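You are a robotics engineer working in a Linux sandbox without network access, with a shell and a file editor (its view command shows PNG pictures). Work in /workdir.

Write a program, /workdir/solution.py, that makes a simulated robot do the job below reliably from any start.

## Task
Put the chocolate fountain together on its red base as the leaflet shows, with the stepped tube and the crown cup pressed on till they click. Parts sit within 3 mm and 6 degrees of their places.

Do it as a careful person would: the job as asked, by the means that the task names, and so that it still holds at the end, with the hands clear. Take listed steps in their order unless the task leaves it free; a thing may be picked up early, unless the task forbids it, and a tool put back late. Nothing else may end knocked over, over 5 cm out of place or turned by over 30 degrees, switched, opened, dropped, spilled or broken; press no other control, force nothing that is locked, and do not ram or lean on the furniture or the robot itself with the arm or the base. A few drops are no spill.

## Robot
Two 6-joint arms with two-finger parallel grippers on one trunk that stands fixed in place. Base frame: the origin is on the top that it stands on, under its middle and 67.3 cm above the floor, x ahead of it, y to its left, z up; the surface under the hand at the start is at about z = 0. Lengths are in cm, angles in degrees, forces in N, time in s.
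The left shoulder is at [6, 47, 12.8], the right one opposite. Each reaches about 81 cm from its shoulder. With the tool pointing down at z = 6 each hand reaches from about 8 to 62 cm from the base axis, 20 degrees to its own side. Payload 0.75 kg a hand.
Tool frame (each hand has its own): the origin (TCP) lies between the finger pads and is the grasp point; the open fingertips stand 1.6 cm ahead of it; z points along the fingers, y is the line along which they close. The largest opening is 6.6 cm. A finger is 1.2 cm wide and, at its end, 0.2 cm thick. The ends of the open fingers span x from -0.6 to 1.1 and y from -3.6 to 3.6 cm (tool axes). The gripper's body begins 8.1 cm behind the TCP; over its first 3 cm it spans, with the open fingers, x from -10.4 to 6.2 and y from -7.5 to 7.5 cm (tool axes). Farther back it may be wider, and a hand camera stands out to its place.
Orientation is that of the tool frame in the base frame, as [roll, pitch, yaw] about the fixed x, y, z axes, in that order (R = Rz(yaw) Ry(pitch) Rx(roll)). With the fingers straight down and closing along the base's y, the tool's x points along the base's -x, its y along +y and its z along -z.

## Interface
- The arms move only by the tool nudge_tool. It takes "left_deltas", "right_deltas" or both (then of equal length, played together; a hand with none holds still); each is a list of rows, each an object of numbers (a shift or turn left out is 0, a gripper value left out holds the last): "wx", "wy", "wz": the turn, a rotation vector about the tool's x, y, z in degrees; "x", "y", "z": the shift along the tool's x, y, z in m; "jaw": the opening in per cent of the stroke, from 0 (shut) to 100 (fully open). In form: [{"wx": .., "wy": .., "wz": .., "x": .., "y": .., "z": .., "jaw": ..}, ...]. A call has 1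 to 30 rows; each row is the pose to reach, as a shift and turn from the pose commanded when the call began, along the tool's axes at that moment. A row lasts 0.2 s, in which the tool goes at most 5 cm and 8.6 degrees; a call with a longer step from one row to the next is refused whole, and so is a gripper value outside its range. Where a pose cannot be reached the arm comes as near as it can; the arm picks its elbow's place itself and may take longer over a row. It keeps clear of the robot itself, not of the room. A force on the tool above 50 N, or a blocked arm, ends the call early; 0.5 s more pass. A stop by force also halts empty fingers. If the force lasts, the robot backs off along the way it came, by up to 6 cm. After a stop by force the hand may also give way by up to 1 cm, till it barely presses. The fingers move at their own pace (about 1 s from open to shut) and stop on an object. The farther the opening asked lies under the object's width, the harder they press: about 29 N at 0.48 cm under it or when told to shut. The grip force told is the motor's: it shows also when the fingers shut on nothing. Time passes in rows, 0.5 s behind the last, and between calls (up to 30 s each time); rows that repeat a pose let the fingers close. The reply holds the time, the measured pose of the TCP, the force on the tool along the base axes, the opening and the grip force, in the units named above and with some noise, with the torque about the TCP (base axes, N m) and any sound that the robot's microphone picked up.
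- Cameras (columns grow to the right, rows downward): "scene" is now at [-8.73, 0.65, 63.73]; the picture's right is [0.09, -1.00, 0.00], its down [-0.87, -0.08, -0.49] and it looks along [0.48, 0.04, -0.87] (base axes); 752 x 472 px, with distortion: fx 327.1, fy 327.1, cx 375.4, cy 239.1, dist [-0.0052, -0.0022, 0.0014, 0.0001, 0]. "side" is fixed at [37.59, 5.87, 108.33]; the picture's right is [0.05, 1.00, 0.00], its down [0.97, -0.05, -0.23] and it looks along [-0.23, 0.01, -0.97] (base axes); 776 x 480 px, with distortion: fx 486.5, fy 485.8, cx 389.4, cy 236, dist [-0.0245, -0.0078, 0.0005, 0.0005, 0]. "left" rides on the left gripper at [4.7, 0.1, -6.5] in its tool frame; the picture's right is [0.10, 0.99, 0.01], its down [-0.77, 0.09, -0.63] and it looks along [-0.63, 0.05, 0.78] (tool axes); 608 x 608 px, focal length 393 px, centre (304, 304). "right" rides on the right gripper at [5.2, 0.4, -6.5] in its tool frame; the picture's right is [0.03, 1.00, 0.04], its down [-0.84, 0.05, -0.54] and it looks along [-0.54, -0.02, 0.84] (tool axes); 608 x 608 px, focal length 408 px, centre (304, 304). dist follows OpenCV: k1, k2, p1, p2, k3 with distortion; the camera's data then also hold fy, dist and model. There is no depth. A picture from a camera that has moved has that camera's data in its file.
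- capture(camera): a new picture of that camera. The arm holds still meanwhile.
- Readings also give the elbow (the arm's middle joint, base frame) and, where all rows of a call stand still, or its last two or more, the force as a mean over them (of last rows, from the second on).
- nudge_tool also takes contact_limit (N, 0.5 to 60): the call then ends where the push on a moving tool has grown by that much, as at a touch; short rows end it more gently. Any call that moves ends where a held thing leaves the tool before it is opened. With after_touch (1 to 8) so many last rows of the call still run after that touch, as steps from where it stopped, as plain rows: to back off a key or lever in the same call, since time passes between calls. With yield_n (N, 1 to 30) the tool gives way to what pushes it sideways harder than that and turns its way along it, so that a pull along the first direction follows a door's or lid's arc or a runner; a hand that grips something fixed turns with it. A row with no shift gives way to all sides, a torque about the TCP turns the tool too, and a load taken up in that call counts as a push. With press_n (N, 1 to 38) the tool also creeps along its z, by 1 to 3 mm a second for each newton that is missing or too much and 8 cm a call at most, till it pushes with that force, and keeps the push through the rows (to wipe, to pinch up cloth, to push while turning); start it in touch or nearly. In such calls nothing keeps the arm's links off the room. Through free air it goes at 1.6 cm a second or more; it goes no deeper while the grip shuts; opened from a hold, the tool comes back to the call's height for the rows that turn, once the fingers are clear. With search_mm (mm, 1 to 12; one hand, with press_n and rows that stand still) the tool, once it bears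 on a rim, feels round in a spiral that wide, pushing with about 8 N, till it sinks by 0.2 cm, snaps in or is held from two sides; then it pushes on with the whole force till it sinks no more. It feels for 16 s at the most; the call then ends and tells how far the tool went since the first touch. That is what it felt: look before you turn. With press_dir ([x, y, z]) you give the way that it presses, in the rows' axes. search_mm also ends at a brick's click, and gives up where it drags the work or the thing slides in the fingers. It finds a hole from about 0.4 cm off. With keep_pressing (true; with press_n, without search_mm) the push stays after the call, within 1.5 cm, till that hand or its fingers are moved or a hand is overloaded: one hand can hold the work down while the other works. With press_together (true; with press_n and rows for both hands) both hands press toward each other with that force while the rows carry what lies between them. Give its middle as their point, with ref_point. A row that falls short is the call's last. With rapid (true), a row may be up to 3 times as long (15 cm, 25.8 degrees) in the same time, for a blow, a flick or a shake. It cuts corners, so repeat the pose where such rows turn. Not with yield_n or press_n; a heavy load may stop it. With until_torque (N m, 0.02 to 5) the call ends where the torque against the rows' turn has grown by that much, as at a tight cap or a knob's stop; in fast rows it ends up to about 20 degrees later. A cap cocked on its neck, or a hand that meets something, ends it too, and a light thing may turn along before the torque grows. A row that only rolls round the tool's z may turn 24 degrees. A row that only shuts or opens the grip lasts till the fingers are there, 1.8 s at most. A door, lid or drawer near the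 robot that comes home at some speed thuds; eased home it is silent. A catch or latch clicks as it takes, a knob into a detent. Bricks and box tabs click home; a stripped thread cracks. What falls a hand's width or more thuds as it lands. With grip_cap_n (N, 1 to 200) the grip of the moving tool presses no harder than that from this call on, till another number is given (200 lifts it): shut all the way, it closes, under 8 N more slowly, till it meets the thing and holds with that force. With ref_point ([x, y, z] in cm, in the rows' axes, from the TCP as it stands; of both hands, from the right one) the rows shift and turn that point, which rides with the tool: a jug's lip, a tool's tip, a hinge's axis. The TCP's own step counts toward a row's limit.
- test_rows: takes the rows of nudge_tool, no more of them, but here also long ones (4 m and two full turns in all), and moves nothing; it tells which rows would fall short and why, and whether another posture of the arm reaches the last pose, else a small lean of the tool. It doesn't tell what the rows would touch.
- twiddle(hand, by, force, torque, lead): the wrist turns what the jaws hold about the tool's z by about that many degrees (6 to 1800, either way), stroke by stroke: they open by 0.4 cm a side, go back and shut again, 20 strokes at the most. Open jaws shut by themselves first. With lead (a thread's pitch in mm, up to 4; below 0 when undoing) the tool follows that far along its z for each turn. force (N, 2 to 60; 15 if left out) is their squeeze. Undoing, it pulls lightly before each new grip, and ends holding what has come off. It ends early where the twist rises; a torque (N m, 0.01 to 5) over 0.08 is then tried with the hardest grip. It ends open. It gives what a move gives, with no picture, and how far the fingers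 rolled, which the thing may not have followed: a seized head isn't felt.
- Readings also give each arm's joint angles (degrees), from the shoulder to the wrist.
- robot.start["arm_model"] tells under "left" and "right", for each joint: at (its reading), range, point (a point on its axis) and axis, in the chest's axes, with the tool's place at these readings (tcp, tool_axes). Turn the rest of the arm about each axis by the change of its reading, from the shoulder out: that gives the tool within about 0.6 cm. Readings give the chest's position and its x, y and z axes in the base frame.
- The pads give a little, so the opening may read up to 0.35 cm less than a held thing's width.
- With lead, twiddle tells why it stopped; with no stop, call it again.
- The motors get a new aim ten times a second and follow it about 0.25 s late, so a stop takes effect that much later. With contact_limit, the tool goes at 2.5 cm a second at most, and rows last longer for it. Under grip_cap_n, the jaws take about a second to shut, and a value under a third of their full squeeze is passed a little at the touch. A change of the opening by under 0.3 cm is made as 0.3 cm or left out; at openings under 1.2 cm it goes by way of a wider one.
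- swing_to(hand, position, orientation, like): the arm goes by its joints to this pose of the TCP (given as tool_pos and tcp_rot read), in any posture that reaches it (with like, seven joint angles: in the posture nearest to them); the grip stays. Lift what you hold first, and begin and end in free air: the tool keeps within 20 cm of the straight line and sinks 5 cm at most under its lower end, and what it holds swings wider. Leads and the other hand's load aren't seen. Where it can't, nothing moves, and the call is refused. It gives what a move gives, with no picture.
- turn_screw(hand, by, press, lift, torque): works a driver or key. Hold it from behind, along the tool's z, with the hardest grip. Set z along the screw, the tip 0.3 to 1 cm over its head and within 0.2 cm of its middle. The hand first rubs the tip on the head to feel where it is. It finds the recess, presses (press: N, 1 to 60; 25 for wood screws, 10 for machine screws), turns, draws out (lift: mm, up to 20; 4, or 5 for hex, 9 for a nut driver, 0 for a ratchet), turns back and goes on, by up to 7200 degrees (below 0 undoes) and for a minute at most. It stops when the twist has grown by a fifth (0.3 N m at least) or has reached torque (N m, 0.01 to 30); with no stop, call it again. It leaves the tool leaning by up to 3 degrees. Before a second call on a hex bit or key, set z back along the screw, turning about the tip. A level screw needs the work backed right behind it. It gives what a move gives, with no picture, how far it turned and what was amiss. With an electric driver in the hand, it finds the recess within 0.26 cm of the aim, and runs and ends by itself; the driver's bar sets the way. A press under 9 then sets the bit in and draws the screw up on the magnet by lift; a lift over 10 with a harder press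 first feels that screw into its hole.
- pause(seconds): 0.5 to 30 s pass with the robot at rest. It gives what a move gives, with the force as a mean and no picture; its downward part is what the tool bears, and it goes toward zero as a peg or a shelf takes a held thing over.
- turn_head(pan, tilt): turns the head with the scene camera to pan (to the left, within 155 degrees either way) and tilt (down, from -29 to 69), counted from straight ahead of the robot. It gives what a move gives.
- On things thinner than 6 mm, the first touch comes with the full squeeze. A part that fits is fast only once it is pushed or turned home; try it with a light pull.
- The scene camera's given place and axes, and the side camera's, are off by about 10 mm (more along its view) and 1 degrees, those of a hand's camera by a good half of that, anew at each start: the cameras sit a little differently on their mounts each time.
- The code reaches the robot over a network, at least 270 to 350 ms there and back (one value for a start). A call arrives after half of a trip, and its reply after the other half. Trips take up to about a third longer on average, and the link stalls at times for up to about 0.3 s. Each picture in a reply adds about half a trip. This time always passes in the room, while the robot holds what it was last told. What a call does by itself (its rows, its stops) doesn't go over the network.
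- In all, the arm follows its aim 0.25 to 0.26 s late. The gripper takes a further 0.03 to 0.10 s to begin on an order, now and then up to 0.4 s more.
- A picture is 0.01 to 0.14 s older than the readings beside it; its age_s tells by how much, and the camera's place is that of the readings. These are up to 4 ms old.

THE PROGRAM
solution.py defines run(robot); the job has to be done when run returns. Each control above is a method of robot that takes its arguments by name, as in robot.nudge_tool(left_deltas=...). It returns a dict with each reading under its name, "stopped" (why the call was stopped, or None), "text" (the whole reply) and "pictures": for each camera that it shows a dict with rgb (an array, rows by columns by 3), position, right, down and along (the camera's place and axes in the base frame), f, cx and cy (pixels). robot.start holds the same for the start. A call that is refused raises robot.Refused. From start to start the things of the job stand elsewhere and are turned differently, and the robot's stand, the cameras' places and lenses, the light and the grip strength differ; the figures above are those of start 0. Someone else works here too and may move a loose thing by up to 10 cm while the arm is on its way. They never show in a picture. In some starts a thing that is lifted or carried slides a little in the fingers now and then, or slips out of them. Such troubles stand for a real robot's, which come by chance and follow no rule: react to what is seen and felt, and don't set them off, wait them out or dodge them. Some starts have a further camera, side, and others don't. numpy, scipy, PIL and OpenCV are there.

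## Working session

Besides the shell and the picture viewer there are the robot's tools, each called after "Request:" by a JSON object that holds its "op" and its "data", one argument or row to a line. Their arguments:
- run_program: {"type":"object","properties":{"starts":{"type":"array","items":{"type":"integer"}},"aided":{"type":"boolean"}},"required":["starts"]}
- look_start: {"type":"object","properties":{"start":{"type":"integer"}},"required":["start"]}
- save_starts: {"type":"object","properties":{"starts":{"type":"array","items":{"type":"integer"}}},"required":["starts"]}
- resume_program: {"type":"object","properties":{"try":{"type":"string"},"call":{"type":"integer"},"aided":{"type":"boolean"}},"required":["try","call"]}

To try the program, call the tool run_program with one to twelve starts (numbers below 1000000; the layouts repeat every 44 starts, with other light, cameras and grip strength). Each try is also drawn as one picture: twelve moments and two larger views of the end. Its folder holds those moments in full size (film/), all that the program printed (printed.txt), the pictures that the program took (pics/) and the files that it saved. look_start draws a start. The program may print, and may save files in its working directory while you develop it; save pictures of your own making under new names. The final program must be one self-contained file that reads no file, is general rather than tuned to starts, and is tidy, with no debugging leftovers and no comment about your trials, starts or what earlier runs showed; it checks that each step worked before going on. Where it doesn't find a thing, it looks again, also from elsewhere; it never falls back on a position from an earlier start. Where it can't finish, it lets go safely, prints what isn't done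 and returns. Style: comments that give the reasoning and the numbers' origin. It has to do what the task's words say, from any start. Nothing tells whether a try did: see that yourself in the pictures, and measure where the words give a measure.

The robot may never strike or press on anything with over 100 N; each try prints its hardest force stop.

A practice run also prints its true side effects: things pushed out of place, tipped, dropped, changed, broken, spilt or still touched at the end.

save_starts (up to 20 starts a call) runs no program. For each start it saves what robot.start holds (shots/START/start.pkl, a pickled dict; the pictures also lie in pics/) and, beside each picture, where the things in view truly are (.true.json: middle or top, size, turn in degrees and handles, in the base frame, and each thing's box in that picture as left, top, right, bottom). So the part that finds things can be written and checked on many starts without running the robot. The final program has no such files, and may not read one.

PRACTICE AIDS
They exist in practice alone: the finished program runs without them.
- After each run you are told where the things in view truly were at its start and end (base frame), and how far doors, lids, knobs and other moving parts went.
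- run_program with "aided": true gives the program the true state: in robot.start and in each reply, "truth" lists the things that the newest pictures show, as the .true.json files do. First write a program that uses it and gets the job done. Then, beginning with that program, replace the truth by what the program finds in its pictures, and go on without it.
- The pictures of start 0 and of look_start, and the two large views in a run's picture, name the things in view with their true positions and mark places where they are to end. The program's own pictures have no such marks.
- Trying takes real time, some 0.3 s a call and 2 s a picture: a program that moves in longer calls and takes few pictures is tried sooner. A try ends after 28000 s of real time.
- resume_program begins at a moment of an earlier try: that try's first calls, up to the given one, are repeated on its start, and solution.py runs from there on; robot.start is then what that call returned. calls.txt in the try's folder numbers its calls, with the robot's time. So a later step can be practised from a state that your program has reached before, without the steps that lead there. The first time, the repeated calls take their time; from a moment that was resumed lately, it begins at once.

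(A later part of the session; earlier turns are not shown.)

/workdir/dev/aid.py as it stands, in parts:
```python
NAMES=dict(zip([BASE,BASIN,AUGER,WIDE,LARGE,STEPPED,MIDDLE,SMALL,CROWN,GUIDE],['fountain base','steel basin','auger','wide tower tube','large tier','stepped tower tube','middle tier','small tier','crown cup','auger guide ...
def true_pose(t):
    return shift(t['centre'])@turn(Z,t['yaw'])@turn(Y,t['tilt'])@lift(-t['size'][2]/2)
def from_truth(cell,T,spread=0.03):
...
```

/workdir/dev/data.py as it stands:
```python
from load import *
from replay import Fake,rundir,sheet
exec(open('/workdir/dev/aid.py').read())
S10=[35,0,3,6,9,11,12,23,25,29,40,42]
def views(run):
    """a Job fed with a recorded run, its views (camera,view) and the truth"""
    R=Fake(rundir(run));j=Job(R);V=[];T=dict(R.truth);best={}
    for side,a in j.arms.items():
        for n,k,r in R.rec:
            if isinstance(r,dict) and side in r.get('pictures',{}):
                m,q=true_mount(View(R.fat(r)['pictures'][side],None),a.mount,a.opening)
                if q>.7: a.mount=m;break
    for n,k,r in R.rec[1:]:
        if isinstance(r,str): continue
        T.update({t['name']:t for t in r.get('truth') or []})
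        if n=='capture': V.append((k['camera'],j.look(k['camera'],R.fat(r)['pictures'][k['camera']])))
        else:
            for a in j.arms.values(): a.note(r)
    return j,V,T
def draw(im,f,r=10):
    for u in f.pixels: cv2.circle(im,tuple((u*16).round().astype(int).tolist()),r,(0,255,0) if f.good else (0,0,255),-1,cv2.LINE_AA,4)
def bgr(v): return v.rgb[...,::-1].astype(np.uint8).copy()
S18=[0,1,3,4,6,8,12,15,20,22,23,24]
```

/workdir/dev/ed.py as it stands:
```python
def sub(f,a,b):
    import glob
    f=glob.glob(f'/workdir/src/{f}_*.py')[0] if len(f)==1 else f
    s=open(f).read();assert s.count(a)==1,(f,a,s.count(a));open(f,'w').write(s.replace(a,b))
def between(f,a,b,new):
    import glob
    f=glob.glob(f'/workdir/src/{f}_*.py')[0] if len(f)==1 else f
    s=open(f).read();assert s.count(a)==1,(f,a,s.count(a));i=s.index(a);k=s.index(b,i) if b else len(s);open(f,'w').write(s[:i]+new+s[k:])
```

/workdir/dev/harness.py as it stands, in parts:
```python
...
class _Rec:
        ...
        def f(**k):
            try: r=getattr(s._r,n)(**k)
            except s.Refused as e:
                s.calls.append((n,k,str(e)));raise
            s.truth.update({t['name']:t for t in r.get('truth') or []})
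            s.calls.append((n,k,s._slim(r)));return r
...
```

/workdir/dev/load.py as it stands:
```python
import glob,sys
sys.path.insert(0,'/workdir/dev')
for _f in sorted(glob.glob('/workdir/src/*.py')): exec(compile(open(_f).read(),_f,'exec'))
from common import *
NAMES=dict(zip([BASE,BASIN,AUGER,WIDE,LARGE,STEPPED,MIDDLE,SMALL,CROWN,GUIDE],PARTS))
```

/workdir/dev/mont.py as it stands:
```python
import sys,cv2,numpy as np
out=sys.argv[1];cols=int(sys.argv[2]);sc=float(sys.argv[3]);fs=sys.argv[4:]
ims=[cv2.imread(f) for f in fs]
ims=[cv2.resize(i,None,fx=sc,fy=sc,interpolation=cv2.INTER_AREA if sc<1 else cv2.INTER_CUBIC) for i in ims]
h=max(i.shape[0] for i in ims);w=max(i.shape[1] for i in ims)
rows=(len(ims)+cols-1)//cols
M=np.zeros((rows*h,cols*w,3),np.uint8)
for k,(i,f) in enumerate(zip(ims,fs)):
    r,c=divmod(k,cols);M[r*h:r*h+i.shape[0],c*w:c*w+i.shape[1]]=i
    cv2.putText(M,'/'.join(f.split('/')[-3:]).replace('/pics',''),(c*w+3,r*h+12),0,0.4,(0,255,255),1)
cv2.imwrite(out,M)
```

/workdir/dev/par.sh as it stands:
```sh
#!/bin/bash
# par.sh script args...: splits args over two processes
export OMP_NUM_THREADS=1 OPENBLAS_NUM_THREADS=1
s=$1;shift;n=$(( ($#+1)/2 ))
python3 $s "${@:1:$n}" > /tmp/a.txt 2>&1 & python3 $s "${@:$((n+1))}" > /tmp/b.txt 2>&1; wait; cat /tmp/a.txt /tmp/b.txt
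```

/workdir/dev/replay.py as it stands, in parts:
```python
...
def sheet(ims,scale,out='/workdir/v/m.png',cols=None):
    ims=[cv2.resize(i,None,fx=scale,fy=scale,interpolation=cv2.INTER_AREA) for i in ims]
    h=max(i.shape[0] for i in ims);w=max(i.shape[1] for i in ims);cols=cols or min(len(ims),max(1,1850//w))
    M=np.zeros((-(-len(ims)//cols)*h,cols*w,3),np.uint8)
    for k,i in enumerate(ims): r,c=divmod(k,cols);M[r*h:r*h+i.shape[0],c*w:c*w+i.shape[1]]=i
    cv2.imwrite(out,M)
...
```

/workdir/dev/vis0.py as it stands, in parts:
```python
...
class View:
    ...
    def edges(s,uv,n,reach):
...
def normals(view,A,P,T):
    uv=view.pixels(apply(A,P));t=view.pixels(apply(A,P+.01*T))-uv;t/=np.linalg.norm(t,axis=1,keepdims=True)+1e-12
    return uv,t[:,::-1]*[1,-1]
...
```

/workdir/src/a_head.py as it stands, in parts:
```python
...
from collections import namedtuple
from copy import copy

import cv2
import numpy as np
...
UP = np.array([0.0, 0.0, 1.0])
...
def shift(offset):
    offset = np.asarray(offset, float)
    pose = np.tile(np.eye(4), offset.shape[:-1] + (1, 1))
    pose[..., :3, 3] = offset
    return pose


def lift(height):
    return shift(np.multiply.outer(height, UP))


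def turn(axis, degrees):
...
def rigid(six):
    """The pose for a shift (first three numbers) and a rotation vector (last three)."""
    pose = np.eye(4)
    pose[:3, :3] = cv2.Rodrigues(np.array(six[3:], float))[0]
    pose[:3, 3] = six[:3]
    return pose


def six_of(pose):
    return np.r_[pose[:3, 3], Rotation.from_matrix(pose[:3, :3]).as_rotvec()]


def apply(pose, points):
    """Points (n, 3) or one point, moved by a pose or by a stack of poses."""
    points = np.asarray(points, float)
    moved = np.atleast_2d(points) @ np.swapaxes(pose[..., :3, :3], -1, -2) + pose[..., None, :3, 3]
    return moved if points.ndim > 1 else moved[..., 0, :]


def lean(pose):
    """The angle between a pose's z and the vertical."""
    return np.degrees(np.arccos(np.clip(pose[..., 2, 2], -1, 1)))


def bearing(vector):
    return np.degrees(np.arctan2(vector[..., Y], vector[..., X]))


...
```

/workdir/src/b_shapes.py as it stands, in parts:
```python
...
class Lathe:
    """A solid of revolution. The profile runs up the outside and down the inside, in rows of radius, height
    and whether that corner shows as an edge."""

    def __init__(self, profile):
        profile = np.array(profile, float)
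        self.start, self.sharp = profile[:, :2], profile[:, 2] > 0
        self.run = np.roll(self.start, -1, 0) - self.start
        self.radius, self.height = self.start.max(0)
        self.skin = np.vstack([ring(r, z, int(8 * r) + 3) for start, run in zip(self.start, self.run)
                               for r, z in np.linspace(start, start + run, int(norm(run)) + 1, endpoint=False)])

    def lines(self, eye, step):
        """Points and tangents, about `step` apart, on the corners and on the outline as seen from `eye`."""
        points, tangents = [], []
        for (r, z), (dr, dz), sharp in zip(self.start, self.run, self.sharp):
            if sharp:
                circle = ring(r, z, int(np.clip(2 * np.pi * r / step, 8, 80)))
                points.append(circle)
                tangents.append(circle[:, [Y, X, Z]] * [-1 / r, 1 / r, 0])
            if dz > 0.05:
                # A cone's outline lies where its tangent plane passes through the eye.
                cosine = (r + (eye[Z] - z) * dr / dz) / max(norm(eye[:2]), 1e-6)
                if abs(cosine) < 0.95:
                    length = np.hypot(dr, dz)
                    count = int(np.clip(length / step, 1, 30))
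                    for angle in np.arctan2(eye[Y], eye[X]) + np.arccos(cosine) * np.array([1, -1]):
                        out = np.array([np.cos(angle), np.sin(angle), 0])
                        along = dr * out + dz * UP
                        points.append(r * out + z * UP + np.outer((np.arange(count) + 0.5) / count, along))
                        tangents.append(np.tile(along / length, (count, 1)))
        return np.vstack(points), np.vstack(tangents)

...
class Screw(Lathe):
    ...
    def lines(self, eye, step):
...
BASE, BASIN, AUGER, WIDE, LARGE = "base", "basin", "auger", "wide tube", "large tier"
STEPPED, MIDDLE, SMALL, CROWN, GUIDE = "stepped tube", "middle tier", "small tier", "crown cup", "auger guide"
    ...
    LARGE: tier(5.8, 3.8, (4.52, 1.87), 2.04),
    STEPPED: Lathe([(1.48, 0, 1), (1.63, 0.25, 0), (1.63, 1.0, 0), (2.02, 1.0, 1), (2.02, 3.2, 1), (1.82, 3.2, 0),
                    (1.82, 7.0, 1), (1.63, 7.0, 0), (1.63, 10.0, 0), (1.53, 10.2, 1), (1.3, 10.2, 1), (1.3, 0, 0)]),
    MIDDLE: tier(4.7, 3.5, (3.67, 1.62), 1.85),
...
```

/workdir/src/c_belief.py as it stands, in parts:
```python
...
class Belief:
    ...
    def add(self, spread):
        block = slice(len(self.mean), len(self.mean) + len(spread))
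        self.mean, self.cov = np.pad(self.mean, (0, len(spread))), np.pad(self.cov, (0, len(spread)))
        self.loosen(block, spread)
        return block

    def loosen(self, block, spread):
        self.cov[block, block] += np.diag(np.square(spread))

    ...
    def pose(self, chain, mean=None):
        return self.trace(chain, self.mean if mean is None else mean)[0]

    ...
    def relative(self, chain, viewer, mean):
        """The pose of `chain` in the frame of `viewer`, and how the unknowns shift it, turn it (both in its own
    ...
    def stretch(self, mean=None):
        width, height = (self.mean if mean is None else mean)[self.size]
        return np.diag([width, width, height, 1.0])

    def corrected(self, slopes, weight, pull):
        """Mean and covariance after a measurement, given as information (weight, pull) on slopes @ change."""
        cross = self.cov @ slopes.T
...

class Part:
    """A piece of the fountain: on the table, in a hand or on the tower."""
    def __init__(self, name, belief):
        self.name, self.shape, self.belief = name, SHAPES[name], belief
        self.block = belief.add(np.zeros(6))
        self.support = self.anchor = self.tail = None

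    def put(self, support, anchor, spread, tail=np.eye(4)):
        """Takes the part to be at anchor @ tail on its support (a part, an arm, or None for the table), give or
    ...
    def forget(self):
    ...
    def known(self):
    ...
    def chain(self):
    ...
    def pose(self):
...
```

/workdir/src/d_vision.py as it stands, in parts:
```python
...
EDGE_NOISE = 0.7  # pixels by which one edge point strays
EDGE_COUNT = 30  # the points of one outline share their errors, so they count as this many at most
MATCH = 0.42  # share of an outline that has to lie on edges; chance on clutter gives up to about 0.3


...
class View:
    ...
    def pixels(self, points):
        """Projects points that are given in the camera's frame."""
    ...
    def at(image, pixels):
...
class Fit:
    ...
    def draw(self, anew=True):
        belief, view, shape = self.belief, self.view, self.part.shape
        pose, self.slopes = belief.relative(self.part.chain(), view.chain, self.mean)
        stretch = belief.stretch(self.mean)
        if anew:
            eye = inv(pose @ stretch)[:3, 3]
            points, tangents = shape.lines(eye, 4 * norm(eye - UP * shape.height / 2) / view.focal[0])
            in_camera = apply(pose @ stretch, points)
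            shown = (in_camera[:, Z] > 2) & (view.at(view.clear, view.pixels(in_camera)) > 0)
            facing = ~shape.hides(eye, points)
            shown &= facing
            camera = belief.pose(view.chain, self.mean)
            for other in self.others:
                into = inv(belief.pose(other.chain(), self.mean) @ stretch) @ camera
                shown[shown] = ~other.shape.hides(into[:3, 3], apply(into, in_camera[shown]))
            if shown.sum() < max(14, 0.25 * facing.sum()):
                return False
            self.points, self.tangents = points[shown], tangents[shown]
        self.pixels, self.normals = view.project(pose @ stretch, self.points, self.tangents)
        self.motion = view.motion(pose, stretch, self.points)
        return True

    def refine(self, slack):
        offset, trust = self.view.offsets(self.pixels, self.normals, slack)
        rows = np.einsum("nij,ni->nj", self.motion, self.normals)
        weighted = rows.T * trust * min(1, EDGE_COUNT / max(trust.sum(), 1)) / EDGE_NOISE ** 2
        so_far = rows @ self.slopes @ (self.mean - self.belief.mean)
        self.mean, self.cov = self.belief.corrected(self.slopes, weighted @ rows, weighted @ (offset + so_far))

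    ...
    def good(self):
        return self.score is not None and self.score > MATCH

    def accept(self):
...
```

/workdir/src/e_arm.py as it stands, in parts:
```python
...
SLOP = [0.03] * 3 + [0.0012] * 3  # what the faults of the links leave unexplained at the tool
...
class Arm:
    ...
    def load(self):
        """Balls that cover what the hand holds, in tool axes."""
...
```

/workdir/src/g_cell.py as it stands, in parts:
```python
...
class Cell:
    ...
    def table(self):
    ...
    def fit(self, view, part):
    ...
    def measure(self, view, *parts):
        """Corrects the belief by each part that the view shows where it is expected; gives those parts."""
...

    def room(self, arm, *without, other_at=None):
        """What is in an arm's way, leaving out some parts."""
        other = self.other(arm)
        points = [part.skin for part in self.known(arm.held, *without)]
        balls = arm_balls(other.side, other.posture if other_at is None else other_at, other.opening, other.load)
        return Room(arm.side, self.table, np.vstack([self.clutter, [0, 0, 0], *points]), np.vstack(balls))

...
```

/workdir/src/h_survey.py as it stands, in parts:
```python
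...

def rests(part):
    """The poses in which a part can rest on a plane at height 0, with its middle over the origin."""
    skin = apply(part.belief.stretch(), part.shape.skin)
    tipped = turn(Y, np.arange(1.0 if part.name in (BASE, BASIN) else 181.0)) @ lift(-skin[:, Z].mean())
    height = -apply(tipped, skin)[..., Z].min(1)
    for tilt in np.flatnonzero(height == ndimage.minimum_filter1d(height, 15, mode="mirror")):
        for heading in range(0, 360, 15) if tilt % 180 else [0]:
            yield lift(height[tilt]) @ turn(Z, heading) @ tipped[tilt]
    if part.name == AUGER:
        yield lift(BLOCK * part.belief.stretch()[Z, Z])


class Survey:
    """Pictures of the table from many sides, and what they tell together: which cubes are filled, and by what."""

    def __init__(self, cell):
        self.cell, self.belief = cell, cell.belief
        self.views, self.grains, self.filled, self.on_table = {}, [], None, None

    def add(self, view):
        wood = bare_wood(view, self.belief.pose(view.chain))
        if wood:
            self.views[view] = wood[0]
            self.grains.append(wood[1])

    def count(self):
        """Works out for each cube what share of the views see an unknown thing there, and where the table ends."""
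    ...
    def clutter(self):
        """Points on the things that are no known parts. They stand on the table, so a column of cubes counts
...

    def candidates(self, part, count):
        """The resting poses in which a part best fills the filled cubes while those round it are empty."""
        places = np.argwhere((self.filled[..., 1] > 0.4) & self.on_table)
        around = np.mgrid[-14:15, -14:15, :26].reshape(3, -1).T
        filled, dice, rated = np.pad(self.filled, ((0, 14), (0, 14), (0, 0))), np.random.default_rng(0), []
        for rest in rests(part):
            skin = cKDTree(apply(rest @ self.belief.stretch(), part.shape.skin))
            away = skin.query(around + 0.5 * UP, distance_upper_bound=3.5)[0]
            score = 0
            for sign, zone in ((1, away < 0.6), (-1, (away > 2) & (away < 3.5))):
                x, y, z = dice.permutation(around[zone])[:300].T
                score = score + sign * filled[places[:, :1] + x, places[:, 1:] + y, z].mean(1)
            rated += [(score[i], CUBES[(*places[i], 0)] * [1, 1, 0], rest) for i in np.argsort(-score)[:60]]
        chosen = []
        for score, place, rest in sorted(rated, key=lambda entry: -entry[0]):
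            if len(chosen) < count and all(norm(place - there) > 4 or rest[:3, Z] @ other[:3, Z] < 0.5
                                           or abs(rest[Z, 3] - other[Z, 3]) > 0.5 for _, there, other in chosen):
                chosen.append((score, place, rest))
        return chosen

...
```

```bash
cd /workdir && cat > dev/t9.py <<'E'
from data import *
for s in map(int,sys.argv[1:]):
    j,V,T=views(f'18.{s}');from_truth(j,T,.04);b=j.belief;out=[]
    for k,(c,v) in enumerate(V[:17]):
        m,C=b.mean.copy(),b.cov.copy();chain=v.chain
        v.chain=chain+[b.add([.3,.3,.3,.01,.01,.01])]
        order=[j.parts[n] for n in(BASE,BASIN,LARGE,MIDDLE,SMALL,WIDE,CROWN,STEPPED,GUIDE,AUGER)]
        j.measure(v,*order);sc=[j.fit(v,p).score for p in order]
        P,sl=b.relative(v.chain,[],b.mean);out.append((c,P,sl[:6]@b.cov@sl[:6].T,sc));v.chain=chain;b.mean,b.cov=m,C
    pickle.dump(out,open(f'/tmp/cam{s}.pkl','wb'))
    sc=np.array([o[3] for o in out],float);print(s,b.mean[b.size],'hand',np.nanmedian(sc[:14],0).round(2),'scene',np.nanmedian(sc[14:],0).round(2))
E
dev/par.sh dev/t9.py 0 1 3 4 6 8 12 15 20 22 23 24
cat > dev/t10.py <<'E'
from data import *
np.set_printoptions(precision=2)
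for s in map(int,sys.argv[1:]):
    j,V,T=views(f'18.{s}');b=j.belief;out=pickle.load(open(f'/tmp/cam{s}.pkl','rb'));chi=[]
    for (c,v),(_,P,R,sc) in zip(V,out):
        if np.nansum(np.array(sc,float)>.5)<3: chi.append('-');continue
        Q,sl=b.relative(v.chain,[],b.mean);e=six_of(inv(Q)@P);sl=sl[:6]
        chi.append('%.0f'%(e@inv(R+sl@b.cov@sl.T)@e))
        if c=='scene' and s in(6,4,3): print((six_of(inv(v.chain[0])@P)*[1,1,1,57,57,57]),np.sqrt(np.diag(R))*[1,1,1,57,57,57])
        b.mean,b.cov=b.corrected(sl,inv(R),inv(R)@e)
    print(s,' '.join(chi[:7]),'|',' '.join(chi[7:14]),'|',' '.join(chi[14:]))
E
dev/par.sh dev/t10.py 0 1 3 4 6 8 12 15 20 22 23 24
```

```text
0 [0.946 0.957] hand [0.78 0.71 0.83 0.81 0.81 0.63 0.78 0.35 0.62 0.56] scene [0.79 0.73 0.8  0.84 0.72 0.57 0.68 0.33 0.67 0.24]
1 [0.902 0.909] hand [0.77 0.79 0.8  0.79 0.76 0.66 0.65 0.45 0.68 0.49] scene [0.83 0.63 0.76 0.71 0.66 0.68 0.52 0.52 0.63 0.28]
3 [0.948 0.882] hand [0.84 0.74 0.79 0.8  0.82 0.59 0.67 0.41 0.62 0.44] scene [0.86 0.73 0.79 0.76 0.7  0.64 0.67 0.5  0.62 0.32]
4 [1.023 0.95 ] hand [0.83 0.71 0.82 0.81 0.78 0.65 0.61 0.45 0.67 0.49] scene [0.79 0.64 0.65 0.61 0.63 0.53 0.67 0.15 0.65 0.13]
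6 [0.88  0.939] hand [0.79 0.74 0.88 0.84 0.78 0.66 0.72 0.49 0.55 0.41] scene [0.83 0.7  0.76 0.72 0.7  0.67 0.58 0.28 0.45 0.18]
8 [0.91  0.911] hand [0.74 0.77 0.61 0.65 0.63 0.51 0.61 0.28 0.63 0.43] scene [0.75 0.72 0.62 0.59 0.56 0.53 0.5  0.29 0.58 0.3 ]
/workdir/dev/t9.py:11: RuntimeWarning: All-NaN slice encountered
  sc=np.array([o[3] for o in out],float);print(s,b.mean[b.size],'hand',np.nanmedian(sc[:14],0).round(2),'scene',np.nanmedian(sc[14:],0).round(2))
12 [0.905 0.889] hand [0.67 0.74 0.7  0.76 0.74 0.57 0.76 0.36 0.55 0.29] scene [0.73 0.74 0.64 0.61 0.52 0.49 0.68 0.34 0.66 0.16]
15 [0.94  0.977] hand [0.75 0.79 0.82 0.75 0.69 0.69 0.78 0.43 0.58 0.37] scene [0.8  0.71 0.7  0.7  0.7  0.55 0.52 0.13 0.68 0.27]
20 [0.962 0.903] hand [0.74 0.81 0.73 0.82 0.79 0.65 0.69 0.44 0.57 0.47] scene [0.82 0.74 0.67 0.7  0.75 0.68 0.66 0.4  0.67 0.18]
22 [0.958 0.892] hand [0.79 0.79 0.77 0.78 0.68 0.62 0.74 0.32 0.73 0.45] scene [0.76 0.77 0.65 0.65 0.55 0.47 0.66 0.11 0.62 0.39]
23 [0.935 0.902] hand [0.85 0.85 0.79 0.77 0.82 0.55 0.64 0.42 0.66 0.47] scene [0.82 0.71 0.75 0.66 0.71 0.67 0.68 0.3  0.66 0.27]
24 [0.879 0.955] hand [0.76 0.76 0.76 0.72 0.73 0.59 0.73 0.22  nan 0.4 ] scene [0.81 0.69 0.75 0.72 0.76 0.52 0.62 0.41  nan 0.29]
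0 - 1 51 27 20 35 - | - 4 41 25 44 37 - | 0 23 3
1 - 3 96 23 20 42 - | - 1 51 9 10 49 - | 8 14 4
[-0.69 -0.03 -0.66  0.66  0.05  0.19] [0.17 0.18 0.09 0.13 0.13 0.05]
[-1.   -0.07 -0.81  0.61  0.25  0.14] [0.15 0.18 0.08 0.13 0.11 0.06]
[-0.9   0.04 -0.76  0.7   0.2   0.17] [0.17 0.19 0.06 0.14 0.12 0.04]
3 - 2 28 13 16 14 19 | - - 4 15 40 39 - | 2 6 1
[-0.43 -0.92 -0.02  0.76 -0.34 -0.05] [0.18 0.25 0.09 0.17 0.12 0.06]
[-0.31 -0.72 -0.01  0.81 -0.5  -0.15] [0.22 0.2  0.13 0.12 0.16 0.07]
[-0.31 -1.02 -0.02  0.65 -0.46 -0.13] [0.23 0.24 0.08 0.17 0.15 0.05]
4 3 52 78 - 50 48 71 | - 3 46 - 19 121 - | 3 12 7
[ 0.02  0.85  1.31 -0.11 -0.74 -0.75] [0.17 0.21 0.08 0.15 0.12 0.07]
[ 0.1   0.81  1.08 -0.14 -0.78 -0.77] [0.18 0.22 0.11 0.17 0.14 0.06]
[ 0.04  0.76  1.17 -0.16 -0.73 -0.79] [0.16 0.23 0.07 0.18 0.11 0.04]
6 - 4 7 13 8 6 7 | - 9 118 15 73 238 267 | 4 3 1
8 1 103 448 - 105 156 237 | - 3 96 90 38 - - | 2 5 2
12 - 3 82 - 21 62 - | - - 5 12 40 111 - | 4 14 3
15 - 1 28 - 5 26 14 | - 4 249 82 199 140 - | 5 11 6
20 - 4 287 18 121 286 - | - 1 124 42 82 154 - | 4 9 3
22 - - 2 3 8 2 - | - - 5 58 225 - - | 5 5 4
23 - 6 31 - 5 7 - | - - 1 15 9 43 - | 3 6 2
24 - 5 65 19 27 84 38 | - 0 18 16 25 111 - | 1 4 1
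```

```bash
cd /workdir && cat > dev/t11.py <<'E'
from data import *
np.set_printoptions(precision=2,floatmode='fixed',sign=' ')
for s,side in((8,'left'),(15,'right'),(20,'left'),(6,'right'),(20,'right')):
    j,V,T=views(f'18.{s}');b=j.belief;out=pickle.load(open(f'/tmp/cam{s}.pkl','rb'));print(s,side)
    for (c,v),(_,P,R,sc) in zip(V,out):
        if c!=side or np.nansum(np.array(sc,float)>.5)<3: continue
        Q=b.pose(v.chain);W=v.chain[0];e=six_of(inv(W)@P@inv(Q)@W)
        print('%4.0f'%bearing(W[:3,0]),'cam shift',W[:3,:3].T@(P-Q)[:3,3],'rot',np.degrees(e[3:]),'sd',np.sqrt(np.diag(R))[[0,1,3,4,5]]*[1,1,57,57,57],np.nansum(np.array(sc,float)>.5))
E
python3 dev/t11.py
```

```text
8 left
   3 cam shift [ 0.06  0.11 -0.19] rot [ 0.39  1.74 -0.06] sd [ 0.26  0.23  0.33  0.35  0.13] 3
 -30 cam shift [ 0.45  0.30 -0.56] rot [ 0.61  2.21 -0.09] sd [ 0.19  0.14  0.18  0.23  0.09] 4
 -66 cam shift [ 0.03  0.70 -0.69] rot [ 0.58  2.50 -0.01] sd [ 0.12  0.10  0.10  0.15  0.05] 5
 -59 cam shift [ 0.30  0.62 -0.79] rot [ 0.52  2.57 -0.15] sd [ 0.17  0.17  0.14  0.16  0.09] 5
 -23 cam shift [ 0.56  0.14 -0.70] rot [ 0.65  2.38 -0.01] sd [ 0.14  0.15  0.15  0.12  0.07] 7
  11 cam shift [ 0.61 -0.10 -0.71] rot [ 0.40  2.40 -0.03] sd [ 0.19  0.25  0.26  0.16  0.12] 4
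15 right
  31 cam shift [ 0.32 -0.09 -0.67] rot [-2.16  2.27  1.39] sd [ 0.11  0.11  0.13  0.14  0.06] 5
  65 cam shift [ 0.02 -0.58 -0.70] rot [-1.97  2.41  1.47] sd [ 0.11  0.09  0.10  0.14  0.05] 7
  96 cam shift [-0.10  0.03 -1.17] rot [-2.94  2.51  0.83] sd [ 0.19  0.15  0.10  0.18  0.09] 5
  59 cam shift [ 0.30 -0.55 -0.74] rot [-2.26  2.34  1.11] sd [ 0.14  0.11  0.09  0.13  0.05] 8
  24 cam shift [ 0.51 -0.10 -0.75] rot [-2.38  2.23  0.86] sd [ 0.14  0.15  0.15  0.15  0.07] 7
20 left
 -31 cam shift [ 0.47 -0.00 -0.47] rot [ 2.82  1.94 -1.01] sd [ 0.17  0.16  0.20  0.20  0.09] 4
 -66 cam shift [ 0.47  0.15 -0.80] rot [ 3.06  2.41 -1.07] sd [ 0.10  0.10  0.12  0.12  0.05] 6
 -96 cam shift [ 0.06  0.23 -0.68] rot [ 3.10  2.35 -0.50] sd [ 0.38  0.37  0.26  0.29  0.34] 3
 -59 cam shift [ 0.59  0.13 -0.57] rot [ 3.20  2.09 -0.43] sd [ 0.17  0.14  0.12  0.15  0.07] 6
 -23 cam shift [ 0.66 -0.06 -0.45] rot [ 2.96  1.83 -0.46] sd [ 0.22  0.23  0.22  0.20  0.09] 4
6 right
  30 cam shift [-0.65 -0.26  0.55] rot [ 3.60 -1.63  0.65] sd [ 0.17  0.16  0.20  0.20  0.10] 4
  66 cam shift [-0.67 -0.21  0.73] rot [ 4.00 -1.79  0.64] sd [ 0.11  0.09  0.10  0.14  0.04] 7
  96 cam shift [-0.62  0.83  0.64] rot [ 2.79 -1.66  1.63] sd [ 0.27  0.24  0.20  0.24  0.13] 3
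  59 cam shift [-0.97  0.25  0.58] rot [ 3.18 -1.85  1.50] sd [ 0.13  0.12  0.10  0.12  0.04] 8
  24 cam shift [-0.53 -0.04  0.58] rot [ 3.07 -1.36  1.44] sd [ 0.14  0.14  0.14  0.14  0.08] 5
 -11 cam shift [-0.30 -0.18  0.39] rot [ 2.81 -1.32  1.55] sd [ 0.26  0.23  0.22  0.26  0.24] 3
20 right
  30 cam shift [ 0.32 -0.08 -0.35] rot [-0.28  1.09 -0.86] sd [ 0.16  0.15  0.16  0.19  0.08] 4
  66 cam shift [ 0.03 -0.59 -0.22] rot [-0.03  1.00 -0.95] sd [ 0.09  0.08  0.08  0.11  0.04] 8
  96 cam shift [ 0.03 -0.38 -0.34] rot [-0.06  1.13 -0.88] sd [ 0.21  0.18  0.14  0.18  0.08] 5
  59 cam shift [ 0.20 -0.65 -0.33] rot [ 0.25  1.08 -0.79] sd [ 0.12  0.09  0.08  0.12  0.04] 8
  24 cam shift [ 0.33 -0.08 -0.37] rot [-0.03  0.95 -0.88] sd [ 0.14  0.18  0.17  0.14  0.08] 4
```

```bash
cd /workdir && sed -i 's/        Q,sl=b.relative(v.chain,\[\],b.mean)/        v.chain=v.chain+[b.add(SLOP)];Q,sl=b.relative(v.chain,[],b.mean)/; /c==.scene. and s in/d' dev/t10.py && dev/par.sh dev/t10.py 0 1 3 4 6 8 12 15 20 22 23 24
cat > dev/t12.py <<'E'
from data import *
ims=[]
for s in (8,24,22,12):
    j,V,T=views(f'18.{s}');from_truth(j,T,.04);b=j.belief;out=pickle.load(open(f'/tmp/cam{s}.pkl','rb'))
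    for n,cnt in((STEPPED,4),(GUIDE,2)):
      k=0
      for (c,v),o in sorted(zip(V,out),key=lambda e:norm(e[1][1][:3,3]-j.parts[n].pose[:3,3])):
        v.chain=[o[1]];f=j.fit(v,j.parts[n])
        if f.score is None or k>=cnt: continue
        k+=1;u=f.pixels.mean(0);M=np.array([[2.5,0,140-2.5*u[0]],[0,2.5,140-2.5*u[1]]]);im=cv2.warpAffine(bgr(v),M,(280,280),flags=2);f.pixels=(f.pixels-u)*2.5+140;draw(im,f,12);cv2.putText(im,f'{s} {f.score:.2f}',(3,15),0,.5,(0,255,255),1);ims.append(im)
      ims+=[np.zeros((280,280,3),np.uint8)]*(cnt-k)
sheet(ims,1,cols=6)
E
python3 dev/t12.py
```

```text
0 - 1 7 10 2 6 - | - 3 11 16 15 13 - | 0 4 1
1 - 3 44 16 8 29 - | - 1 6 7 1 6 - | 8 2 1
3 - 2 12 11 9 9 6 | - - 4 8 8 13 - | 2 4 0
4 3 13 17 - 13 4 13 | - 3 11 - 4 14 - | 3 2 1
6 - 4 2 5 4 2 2 | - 9 18 14 4 34 76 | 4 2 1
8 1 26 95 - 29 17 43 | - 3 80 31 11 - - | 2 3 0
12 - 3 12 - 5 9 - | - - 5 4 5 21 - | 4 6 0
15 - 1 9 - 2 7 7 | - 4 37 39 15 26 - | 5 7 2
20 - 4 41 15 11 42 - | - 1 21 12 8 23 - | 4 3 0
22 - - 2 1 1 1 - | - - 5 19 14 - - | 5 1 1
23 - 6 7 - 1 1 - | - - 1 12 3 6 - | 3 2 1
24 - 5 11 9 2 15 14 | - 0 3 8 3 12 - | 1 1 0
```

View /workdir/v/m.png

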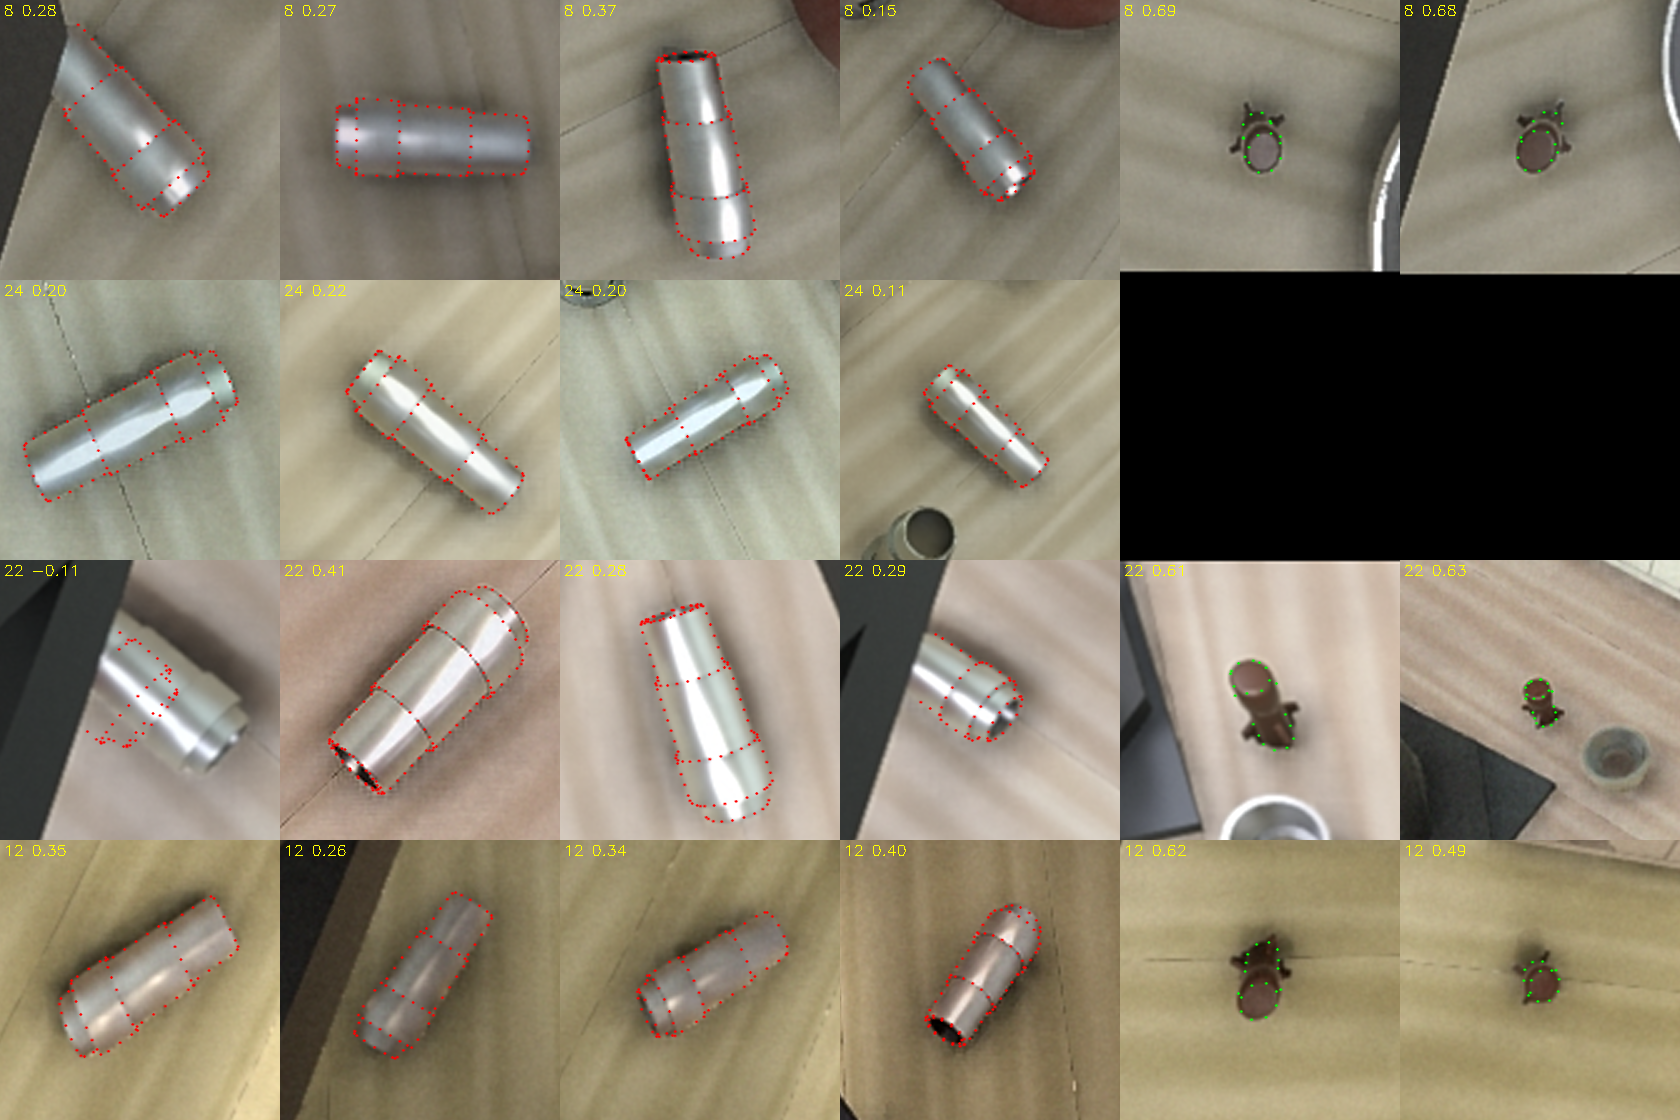

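```bash
cd /workdir && python3 - <<'E'
import sys;sys.path.insert(0,'dev')
from ed import *
sub('b','and whether that corner shows as an edge.','and how plainly that corner shows as an edge, from 0 to 1.')
sub('b','profile[:, 2] > 0','profile[:, 2]')
sub('b','int(np.clip(2 * np.pi * r / step, 8, 80))','int(sharp * np.clip(2 * np.pi * r / step, 10, 80))')
sub('b','''[(1.48, 0, 1), (1.63, 0.25, 0), (1.63, 1.0, 0), (2.02, 1.0, 1), (2.02, 3.2, 1), (1.82, 3.2, 0),
                    (1.82, 7.0, 1), (1.63, 7.0, 0), (1.63, 10.0, 0), (1.53, 10.2, 1), (1.3, 10.2, 1), (1.3, 0, 0)]''',
'''[(1.48, 0, 1), (1.63, 0.25, 0), (1.63, 1.0, 0), (2.02, 1.0, 0.6), (2.02, 3.2, 0.3), (1.82, 3.2, 0),
                    (1.82, 7.0, 0.3), (1.63, 7.0, 0), (1.63, 10.0, 0), (1.53, 10.2, 1), (1.3, 10.2, 1), (1.3, 0, 1)]''')
sub('d','''            points, tangents = shape.lines(eye, 4 * norm(eye - UP * shape.height / 2) / view.focal[0])
''','''            four_pixels = 4 * norm(eye - UP * shape.height / 2) / view.focal[0]
            points, tangents = shape.lines(eye, min(four_pixels, shape.radius / 6))
''')
sub('d','''        weighted = rows.T * trust * min(1, EDGE_COUNT / max(trust.sum(), 1)) / EDGE_NOISE ** 2
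''','''        trust *= min(1, EDGE_COUNT / max(trust.sum(), 1)) / EDGE_NOISE ** 2
        weighted, shared = rows.T * trust, self.normals.T * trust
        weighted -= weighted @ self.normals @ inv(shared @ self.normals + np.eye(2) / OUTLINE_NOISE ** 2) @ shared
''')
sub('d','EDGE_COUNT = 30','OUTLINE_NOISE = 0.4  # pixels by which light and shade shift a whole outline\nEDGE_COUNT = 30')
sub('g','''    def room(self, arm''','''    def sight(self, view, part):
        """How well a view should show a part: near and whole is best."""
        skin = apply(inv(self.belief.pose(view.chain)), part.skin)
        return view.at(view.clear, view.pixels(skin)).mean() ** 3 * view.focal[0] / norm(skin.mean(0))

    def choose(self, part, guesses, views, count=4):
        """Tries guesses (a bonus and the arguments of Part.put) on the views that show them best, and keeps the
        one that matches best; gives its mean match."""
        before, outcomes = (self.belief.mean, self.belief.cov), []
        for bonus, *guess in guesses:
            self.belief.mean, self.belief.cov = map(np.copy, before)
            part.put(*guess)
            scores = []
            for view in sorted(views, key=lambda view: -self.sight(view, part))[:count]:
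                fit = self.fit(view, part)
                if fit.score is not None:
                    scores.append(fit.score)
                    fit.accept()
            outcomes.append((bonus, sum(scores) / (len(scores) + 0.1), guess, self.belief.mean, self.belief.cov))
        self.outcomes = outcomes
        _, match, guess, mean, cov = max(outcomes, key=lambda outcome: outcome[0] + outcome[1])
        self.belief.mean, self.belief.cov = before
        part.put(*guess)
        if match > part.match:
            self.belief.mean, self.belief.cov = mean, cov
        return match > part.match

    def room(self, arm''')
sub('d','self.score > MATCH','self.score > self.part.match')
sub('d','MATCH = 0.42  # share of an outline that has to lie on edges; chance on clutter gives up to about 0.3\n','')
sub('c','''        self.block = belief.add(np.zeros(6))
''','''        # The share of its outline that has to lie on edges. The cream auger and the mirroring tube are faint.
        self.match = 0.28 if name in (AUGER, STEPPED) else 0.42
        self.block = belief.add(np.zeros(6))
''')
sub('c','''    def loosen(self''','''    def drop_from(self, index):
        self.mean, self.cov = self.mean[:index], self.cov[:index, :index]

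    def loosen(self''')
between('h','def rests(part):','class Survey','''def rests(part):
    """The ways in which a part can rest on the table, each as a list of poses with its middle over the origin."""
    skin = apply(part.belief.stretch(), part.shape.skin)
    tipped = turn(Y, np.arange(1.0 if part.name in (BASE, BASIN) else 181.0)) @ lift(-skin[:, Z].mean())
    height = -apply(tipped, skin)[..., Z].min(1)
    for tilt in np.flatnonzero(height == ndimage.minimum_filter1d(height, 15, mode="mirror")):
        yield lift(height[tilt]) @ turn(Z, np.arange(0, 360 if tilt % 180 else 1, 15)) @ tipped[tilt]
    if part.name == AUGER:
        yield [lift(BLOCK * part.belief.stretch()[Z, Z])]


def guesses_at(part, pose, spread, bonus=0.0):
    """Guesses for a part that rests near a pose over the table. The auger's flight may be turned any way."""
    middle = pose @ lift(part.height / 2)
    anchor = shift(middle[:3, 3]) @ turn(Z, bearing(pose[:3, Z]))
    lying = 10 < lean(pose) < 170
    spreads = [spread, spread, 0.05 + 0.1 * (lying or part.name == AUGER), 0.005, 0.005 + 0.02 * lying, 0.25 * spread * lying]
    if part.name != AUGER:
        return [(bonus, None, anchor, spreads, inv(anchor) @ pose)]
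    spreads[3 if lying else 5] = 0.4
    return [(bonus, None, anchor, spreads, inv(anchor) @ pose @ turn(Z, spin)) for spin in range(0, 360, 60)]


''')
between('h','    def candidates(self','\n\n\n','''    def candidates(self, part):
        """The resting poses in which a part best fills the filled cubes while those round it are empty."""
        places = np.argwhere((self.filled[..., 1] > 0.4) & self.on_table)
        around = np.mgrid[-14:15, -14:15, :26].reshape(3, -1).T
        filled, dice = np.pad(self.filled, ((0, 14), (0, 14), (0, 0))), np.random.default_rng(0)
        for poses in rests(part):
            rated, chosen = [], []
            for pose in poses:
                skin = cKDTree(apply(pose @ self.belief.stretch(), part.shape.skin))
                away = skin.query(around + 0.5 * UP, distance_upper_bound=3.5)[0]
                filling = 0
                for sign, zone in ((1, away < 0.6), (-1, (away > 2) & (away < 3.5))):
                    x, y, z = dice.permutation(around[zone])[:300].T
                    filling = filling + sign * filled[places[:, :1] + x, places[:, 1:] + y, z].mean(1)
                rated += [(filling[i], shift(CUBES[(*places[i], 0)] * [1, 1, 0]) @ pose)
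                          for i in np.argsort(-filling)[:80]]
            for filling, pose in sorted(rated, key=lambda entry: -entry[0]):
                ends = apply(pose, [0 * UP, part.height * UP])
                if len(chosen) < 4 and all(abs(ends - other).max() > 3.5 for other in chosen):
                    chosen.append(ends)
                    yield filling, pose

    def find(self, part):
        guesses = [guess for filling, pose in self.candidates(part)
                   for guess in guesses_at(part, pose, 0.6, filling / 2 + 0.05 * (lean(pose) < 1))]
        if guesses and self.cell.choose(part, guesses, self.views):
            self.align(part)
        else:
            part.forget()

    def align(self, *parts):
        """Corrects the views by parts that have been found, the plainest sights first."""
        for view, part in sorted(product(self.views, parts), key=lambda pair: -self.cell.sight(*pair)):
            self.cell.measure(view, part)''')
sub('a','from copy import copy\n','from copy import copy\nfrom itertools import product\n')
sub('h','''        if wood:
''','''        if wood:
            # The pictures are matched only after the arms have moved on, so each keeps a slop of its own.
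            view.chain = view.chain + [self.belief.add(np.multiply(SLOP, 2))]
''')
E
cat > dev/t7.py <<'E'
from data import *
import time
for s in sys.argv[1:]:
    j,V,T=views(s if '.' in s else f'18.{s}');S=Survey(j);t0=time.time()
    for c,v in V[14:17]: S.add(v)
    for k,n in enumerate([BASE,BASIN,LARGE,MIDDLE,SMALL,WIDE,CROWN,GUIDE,STEPPED,AUGER]):
        p=j.parts[n];t1=time.time()
        if k==2:
            for c,v in V[:14]: S.add(v)
            S.align(*j.known())
        S.count();S.find(p);tp=true_pose(T[NAMES[n]]);O=[]
        for bo,m,g,mean,_ in sorted(j.outcomes,key=lambda o:-o[0]-o[1]):
            P=g[1]@rigid(mean[p.block])@g[3];O.append((norm((P-tp)[:2,3])<3 and P[:3,2]@tp[:3,2]>.8,m,bo,P))
        wrong=next((e for e in O if not e[0]),(0,0,0,np.eye(4)));right=next((e for e in O if e[0]),(0,0,0,np.eye(4)))
        if not p.known or sum(right[1:3])-sum(wrong[1:3])<.15 or right[1]<p.match+.06 or abs((right[3]-tp)[2,3])>.7+(k<2): print(s,f'{n:13}',p.known,(right[3]-tp)[:3,3].round(1),'right %.2f %.2f'%right[1:3],'wrong %.2f %.2f'%wrong[1:3],wrong[3][:2,3].round(),round(lean(wrong[3])))
    E=np.array([(p.pose-true_pose(T[NAMES[p.name]]))[:3,3] for p in j.known()])
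    S.count();C=S.clutter();H=np.zeros(CUBES.shape[:2]);np.maximum.at(H,(C[:,0].astype(int)+25,C[:,1].astype(int)+72),C[:,2]+1)
    im=cv2.applyColorMap(np.uint8(H/27*255),cv2.COLORMAP_JET);im[H==0]=0;im[~S.on_table]=60;im=cv2.resize(im[::-1,::-1],None,fx=3,fy=3,interpolation=0)
    px=lambda p:np.int32([(75-p[...,1])*3+1,(85-p[...,0])*3+1]).T
    for n,t in T.items():
        c=apply(shift(t['centre'])@turn(Z,t['yaw']),np.array([[1,1,0],[1,-1,0],[-1,-1,0],[-1,1,0]])*t['size']/2)
        cv2.polylines(im,[px(c).copy()],True,(0,160,0) if n in NAMES.values() else (255,255,255))
        if n not in NAMES.values(): cv2.putText(im,'%.0f'%t['size'][2],tuple(px(c[2]).tolist()),0,.4,(255,255,255))
    cv2.putText(im,str(s),(3,320),0,.6,(0,255,255),2);cv2.imwrite(f'/tmp/h{s}.png',im)
    print(s,'total %.0f'%(time.time()-t0),j.belief.mean[j.belief.size],'err',E.mean(0).round(1),abs(E-E.mean(0)).max(0).round(1),'yaw %.0f'%bearing((inv(tp)@right[3])[:3,0]))
    pickle.dump((j.belief.mean,j.belief.cov,{n:(p.anchor,p.tail) for n,p in j.parts.items()},C),open(f'/tmp/sv{s}.pkl','wb'))
E
dev/par.sh dev/t7.py 0 1 3 4 6 8 12 15 20 22 23 24; python3 dev/mont.py v/m.png 4 1 /tmp/h*.png
```

```text
0 auger guide   True [ 0.1 -0.2  0. ] right 0.62 0.40 wrong 0.56 0.37 [21. 37.] 180
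0 total 22 [0.922 0.953] err [-0.1 -0.1  0.1] [0.3 0.2 0.2] yaw -14
1 base          True [ 2.2 -0.   0.7] right 0.80 0.27 wrong 0.80 0.16 [29.  3.] 0
1 basin         True [2.  0.8 0.6] right 0.61 0.27 wrong 0.64 0.18 [19. 29.] 0
1 auger guide   True [-0.1  0.2  0.6] right 0.58 0.41 wrong 0.50 0.39 [30. 33.] 180
1 auger         True [ 0.5  0.  -0.4] right 0.30 0.23 wrong 0.19 0.21 [-2. -4.] 0
1 total 23 [0.882 0.913] err [ 0.1  0.2 -0.1] [0.3 0.2 0.9] yaw -151
3 middle tier   False [-18.1  35.7   0.2] right 0.00 0.00 wrong 0.30 0.36 [ 46. -28.] 0
3 total 21 [0.924 0.88 ] err [-0.1  0.1  0.1] [0.1 0.2 0.1] yaw -3
4 large tier    True [-0.2 -0.2  0.8] right 0.78 0.37 wrong 0.40 0.27 [ 21. -47.] 0
4 middle tier   True [0.1 0.1 0.9] right 0.74 0.35 wrong 0.27 0.32 [57. 24.] 0
4 small tier    True [-0.  -0.1  0.8] right 0.80 0.42 wrong 0.32 0.28 [55. -5.] 122
4 wide tube     True [0.  0.1 0.9] right 0.62 0.40 wrong 0.24 0.34 [ 47. -21.] 179
4 crown cup     False [-21.8  48.7   0.8] right 0.00 0.00 wrong 0.38 0.27 [7. 4.] 70
4 auger guide   True [-0.  -0.2  0.9] right 0.63 0.46 wrong 0.73 0.31 [5. 2.] 180
4 stepped tube  True [0.  0.  0.9] right 0.57 0.34 wrong 0.44 0.34 [54. -1.] 88
4 auger         False [-39.   52.   -0.5] right 0.00 0.00 wrong 0.18 0.30 [16. 36.] 91
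4 total 20 [0.997 0.947] err [ 0.  -0.   0.2] [0.1 0.1 0.1] yaw -161
6 total 20 [0.859 0.939] err [0.2 0.4 0.3] [0.3 0.1 0.1] yaw -16
8 large tier    True [-0.8  0.6  1. ] right 0.62 0.36 wrong 0.30 0.31 [ 34. -26.] 0
8 middle tier   True [-0.3  0.3  1. ] right 0.60 0.37 wrong 0.40 0.27 [ 34. -27.] 180
8 small tier    True [-0.6  0.4  0.9] right 0.58 0.39 wrong 0.31 0.30 [ 56. -12.] 180
8 wide tube     True [-0.6  0.4  1. ] right 0.50 0.35 wrong 0.20 0.28 [43.  4.] 180
8 crown cup     True [-0.9  0.3  0.9] right 0.68 0.27 wrong 0.48 0.25 [49. 34.] 180
8 auger guide   True [-1.   0.2  0.9] right 0.62 0.39 wrong 0.58 0.36 [25. 44.] 180
8 stepped tube  False [-0.9 -0.5  0.8] right 0.23 0.31 wrong 0.19 0.31 [35.  5.] 94
8 auger         True [-0.4  0.4  0.9] right 0.43 0.28 wrong 0.10 0.30 [-5. -5.] 1
8 total 20 [0.89  0.914] err [-0.7  0.3  0.2] [0.3 0.2 0.1] yaw -20
12 large tier    True [ 0.5 -0.1  0.8] right 0.68 0.36 wrong 0.35 0.30 [38. 20.] 0
12 middle tier   True [ 0.6 -0.1  0.8] right 0.71 0.36 wrong 0.65 0.29 [  6. -38.] 128
12 small tier    True [ 0.6 -0.1  0.8] right 0.75 0.41 wrong 0.36 0.37 [ 42. -16.] 0
12 wide tube     True [ 0.5 -0.2  0.8] right 0.53 0.40 wrong 0.22 0.34 [25. 13.] 179
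12 crown cup     True [ 0.6 -0.1  0.9] right 0.76 0.39 wrong 0.43 0.34 [ 42. -17.] 180
12 auger guide   True [ 0.5 -0.2  0.7] right 0.53 0.41 wrong 0.57 0.39 [32. 44.] 180
12 stepped tube  True [ 0.5 -0.1  0.6] right 0.44 0.36 wrong 0.31 0.34 [ 3. 13.] 92
12 auger         True [-43.1  41.9  -0.5] right 0.00 0.00 wrong 0.31 0.31 [ 0. 35.] 91
12 total 21 [0.884 0.895] err [-3.8  7.6  0.5] [38.8 69.8  3.4] yaw -85
15 auger guide   True [-0.5 -0.2  0.3] right 0.57 0.45 wrong 0.47 0.40 [46. -3.] 180
15 stepped tube  True [ 0.1 -0.5 -0.1] right 0.21 0.30 wrong 0.31 0.25 [0. 1.] 180
15 total 23 [0.922 0.979] err [-4.7  1.8  0.8] [38.4 17.5  7.1] yaw -21
20 large tier    True [-0.6  0.5  0.9] right 0.71 0.35 wrong 0.32 0.32 [ 45. -40.] 0
20 middle tier   True [-0.4  0.2  0.9] right 0.75 0.38 wrong 0.32 0.32 [43. 38.] 0
20 small tier    True [-0.9  0.1  0.8] right 0.79 0.39 wrong 0.40 0.32 [42. 38.] 180
20 wide tube     True [-0.5  0.2  0.9] right 0.62 0.40 wrong 0.25 0.34 [ 33. -24.] 180
20 crown cup     True [-0.6  0.1  0.9] right 0.57 0.38 wrong 0.46 0.34 [ 24. -27.] 180
20 auger guide   True [-0.9  0.1  0.9] right 0.54 0.42 wrong 0.43 0.38 [52. 20.] 180
20 stepped tube  True [-1.2  1.3  0.9] right 0.32 0.36 wrong 0.32 0.34 [  4. -19.] 90
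20 auger         True [-0.5  0.2  0.9] right 0.30 0.25 wrong 0.19 0.29 [-15. -37.] 90
20 total 20 [0.94  0.904] err [-0.8  0.2  0.1] [0.5 1.1 0. ] yaw -15
22 auger guide   True [-0.2 -0.   0.6] right 0.59 0.38 wrong 0.59 0.34 [21. 41.] 180
22 auger         True [0.3 0.2 0.6] right 0.38 0.28 wrong 0.30 0.34 [-3. -3.] 1
22 total 20 [0.935 0.886] err [0.1 0.1 0.2] [0.3 0.3 0.1] yaw -6
23 base          True [-0.1  0.6  0.4] right 0.80 0.30 wrong 0.80 0.17 [34. -5.] 0
23 total 22 [0.912 0.906] err [0.1 0.2 0.2] [0.1 0.1 0.1] yaw 1
24 base          True [ 1.2 -0.3  0.2] right 0.80 0.29 wrong 0.79 0.19 [51. -5.] 0
24 auger guide   True [-14.2 -33.8   0.2] right 0.00 0.00 wrong 0.43 0.29 [ 4. -1.] 180
24 stepped tube  True [-0.1  0.8 -0. ] right 0.29 0.35 wrong 0.25 0.35 [ 23. -10.] 92
24 auger         False [-44.4  31.7  -1.1] right 0.00 0.00 wrong 0.09 0.24 [33. 36.] 0
24 total 20 [0.858 0.957] err [-1.1 -3.8  0.7] [ 8.6 30.8  3.6] yaw -134
```

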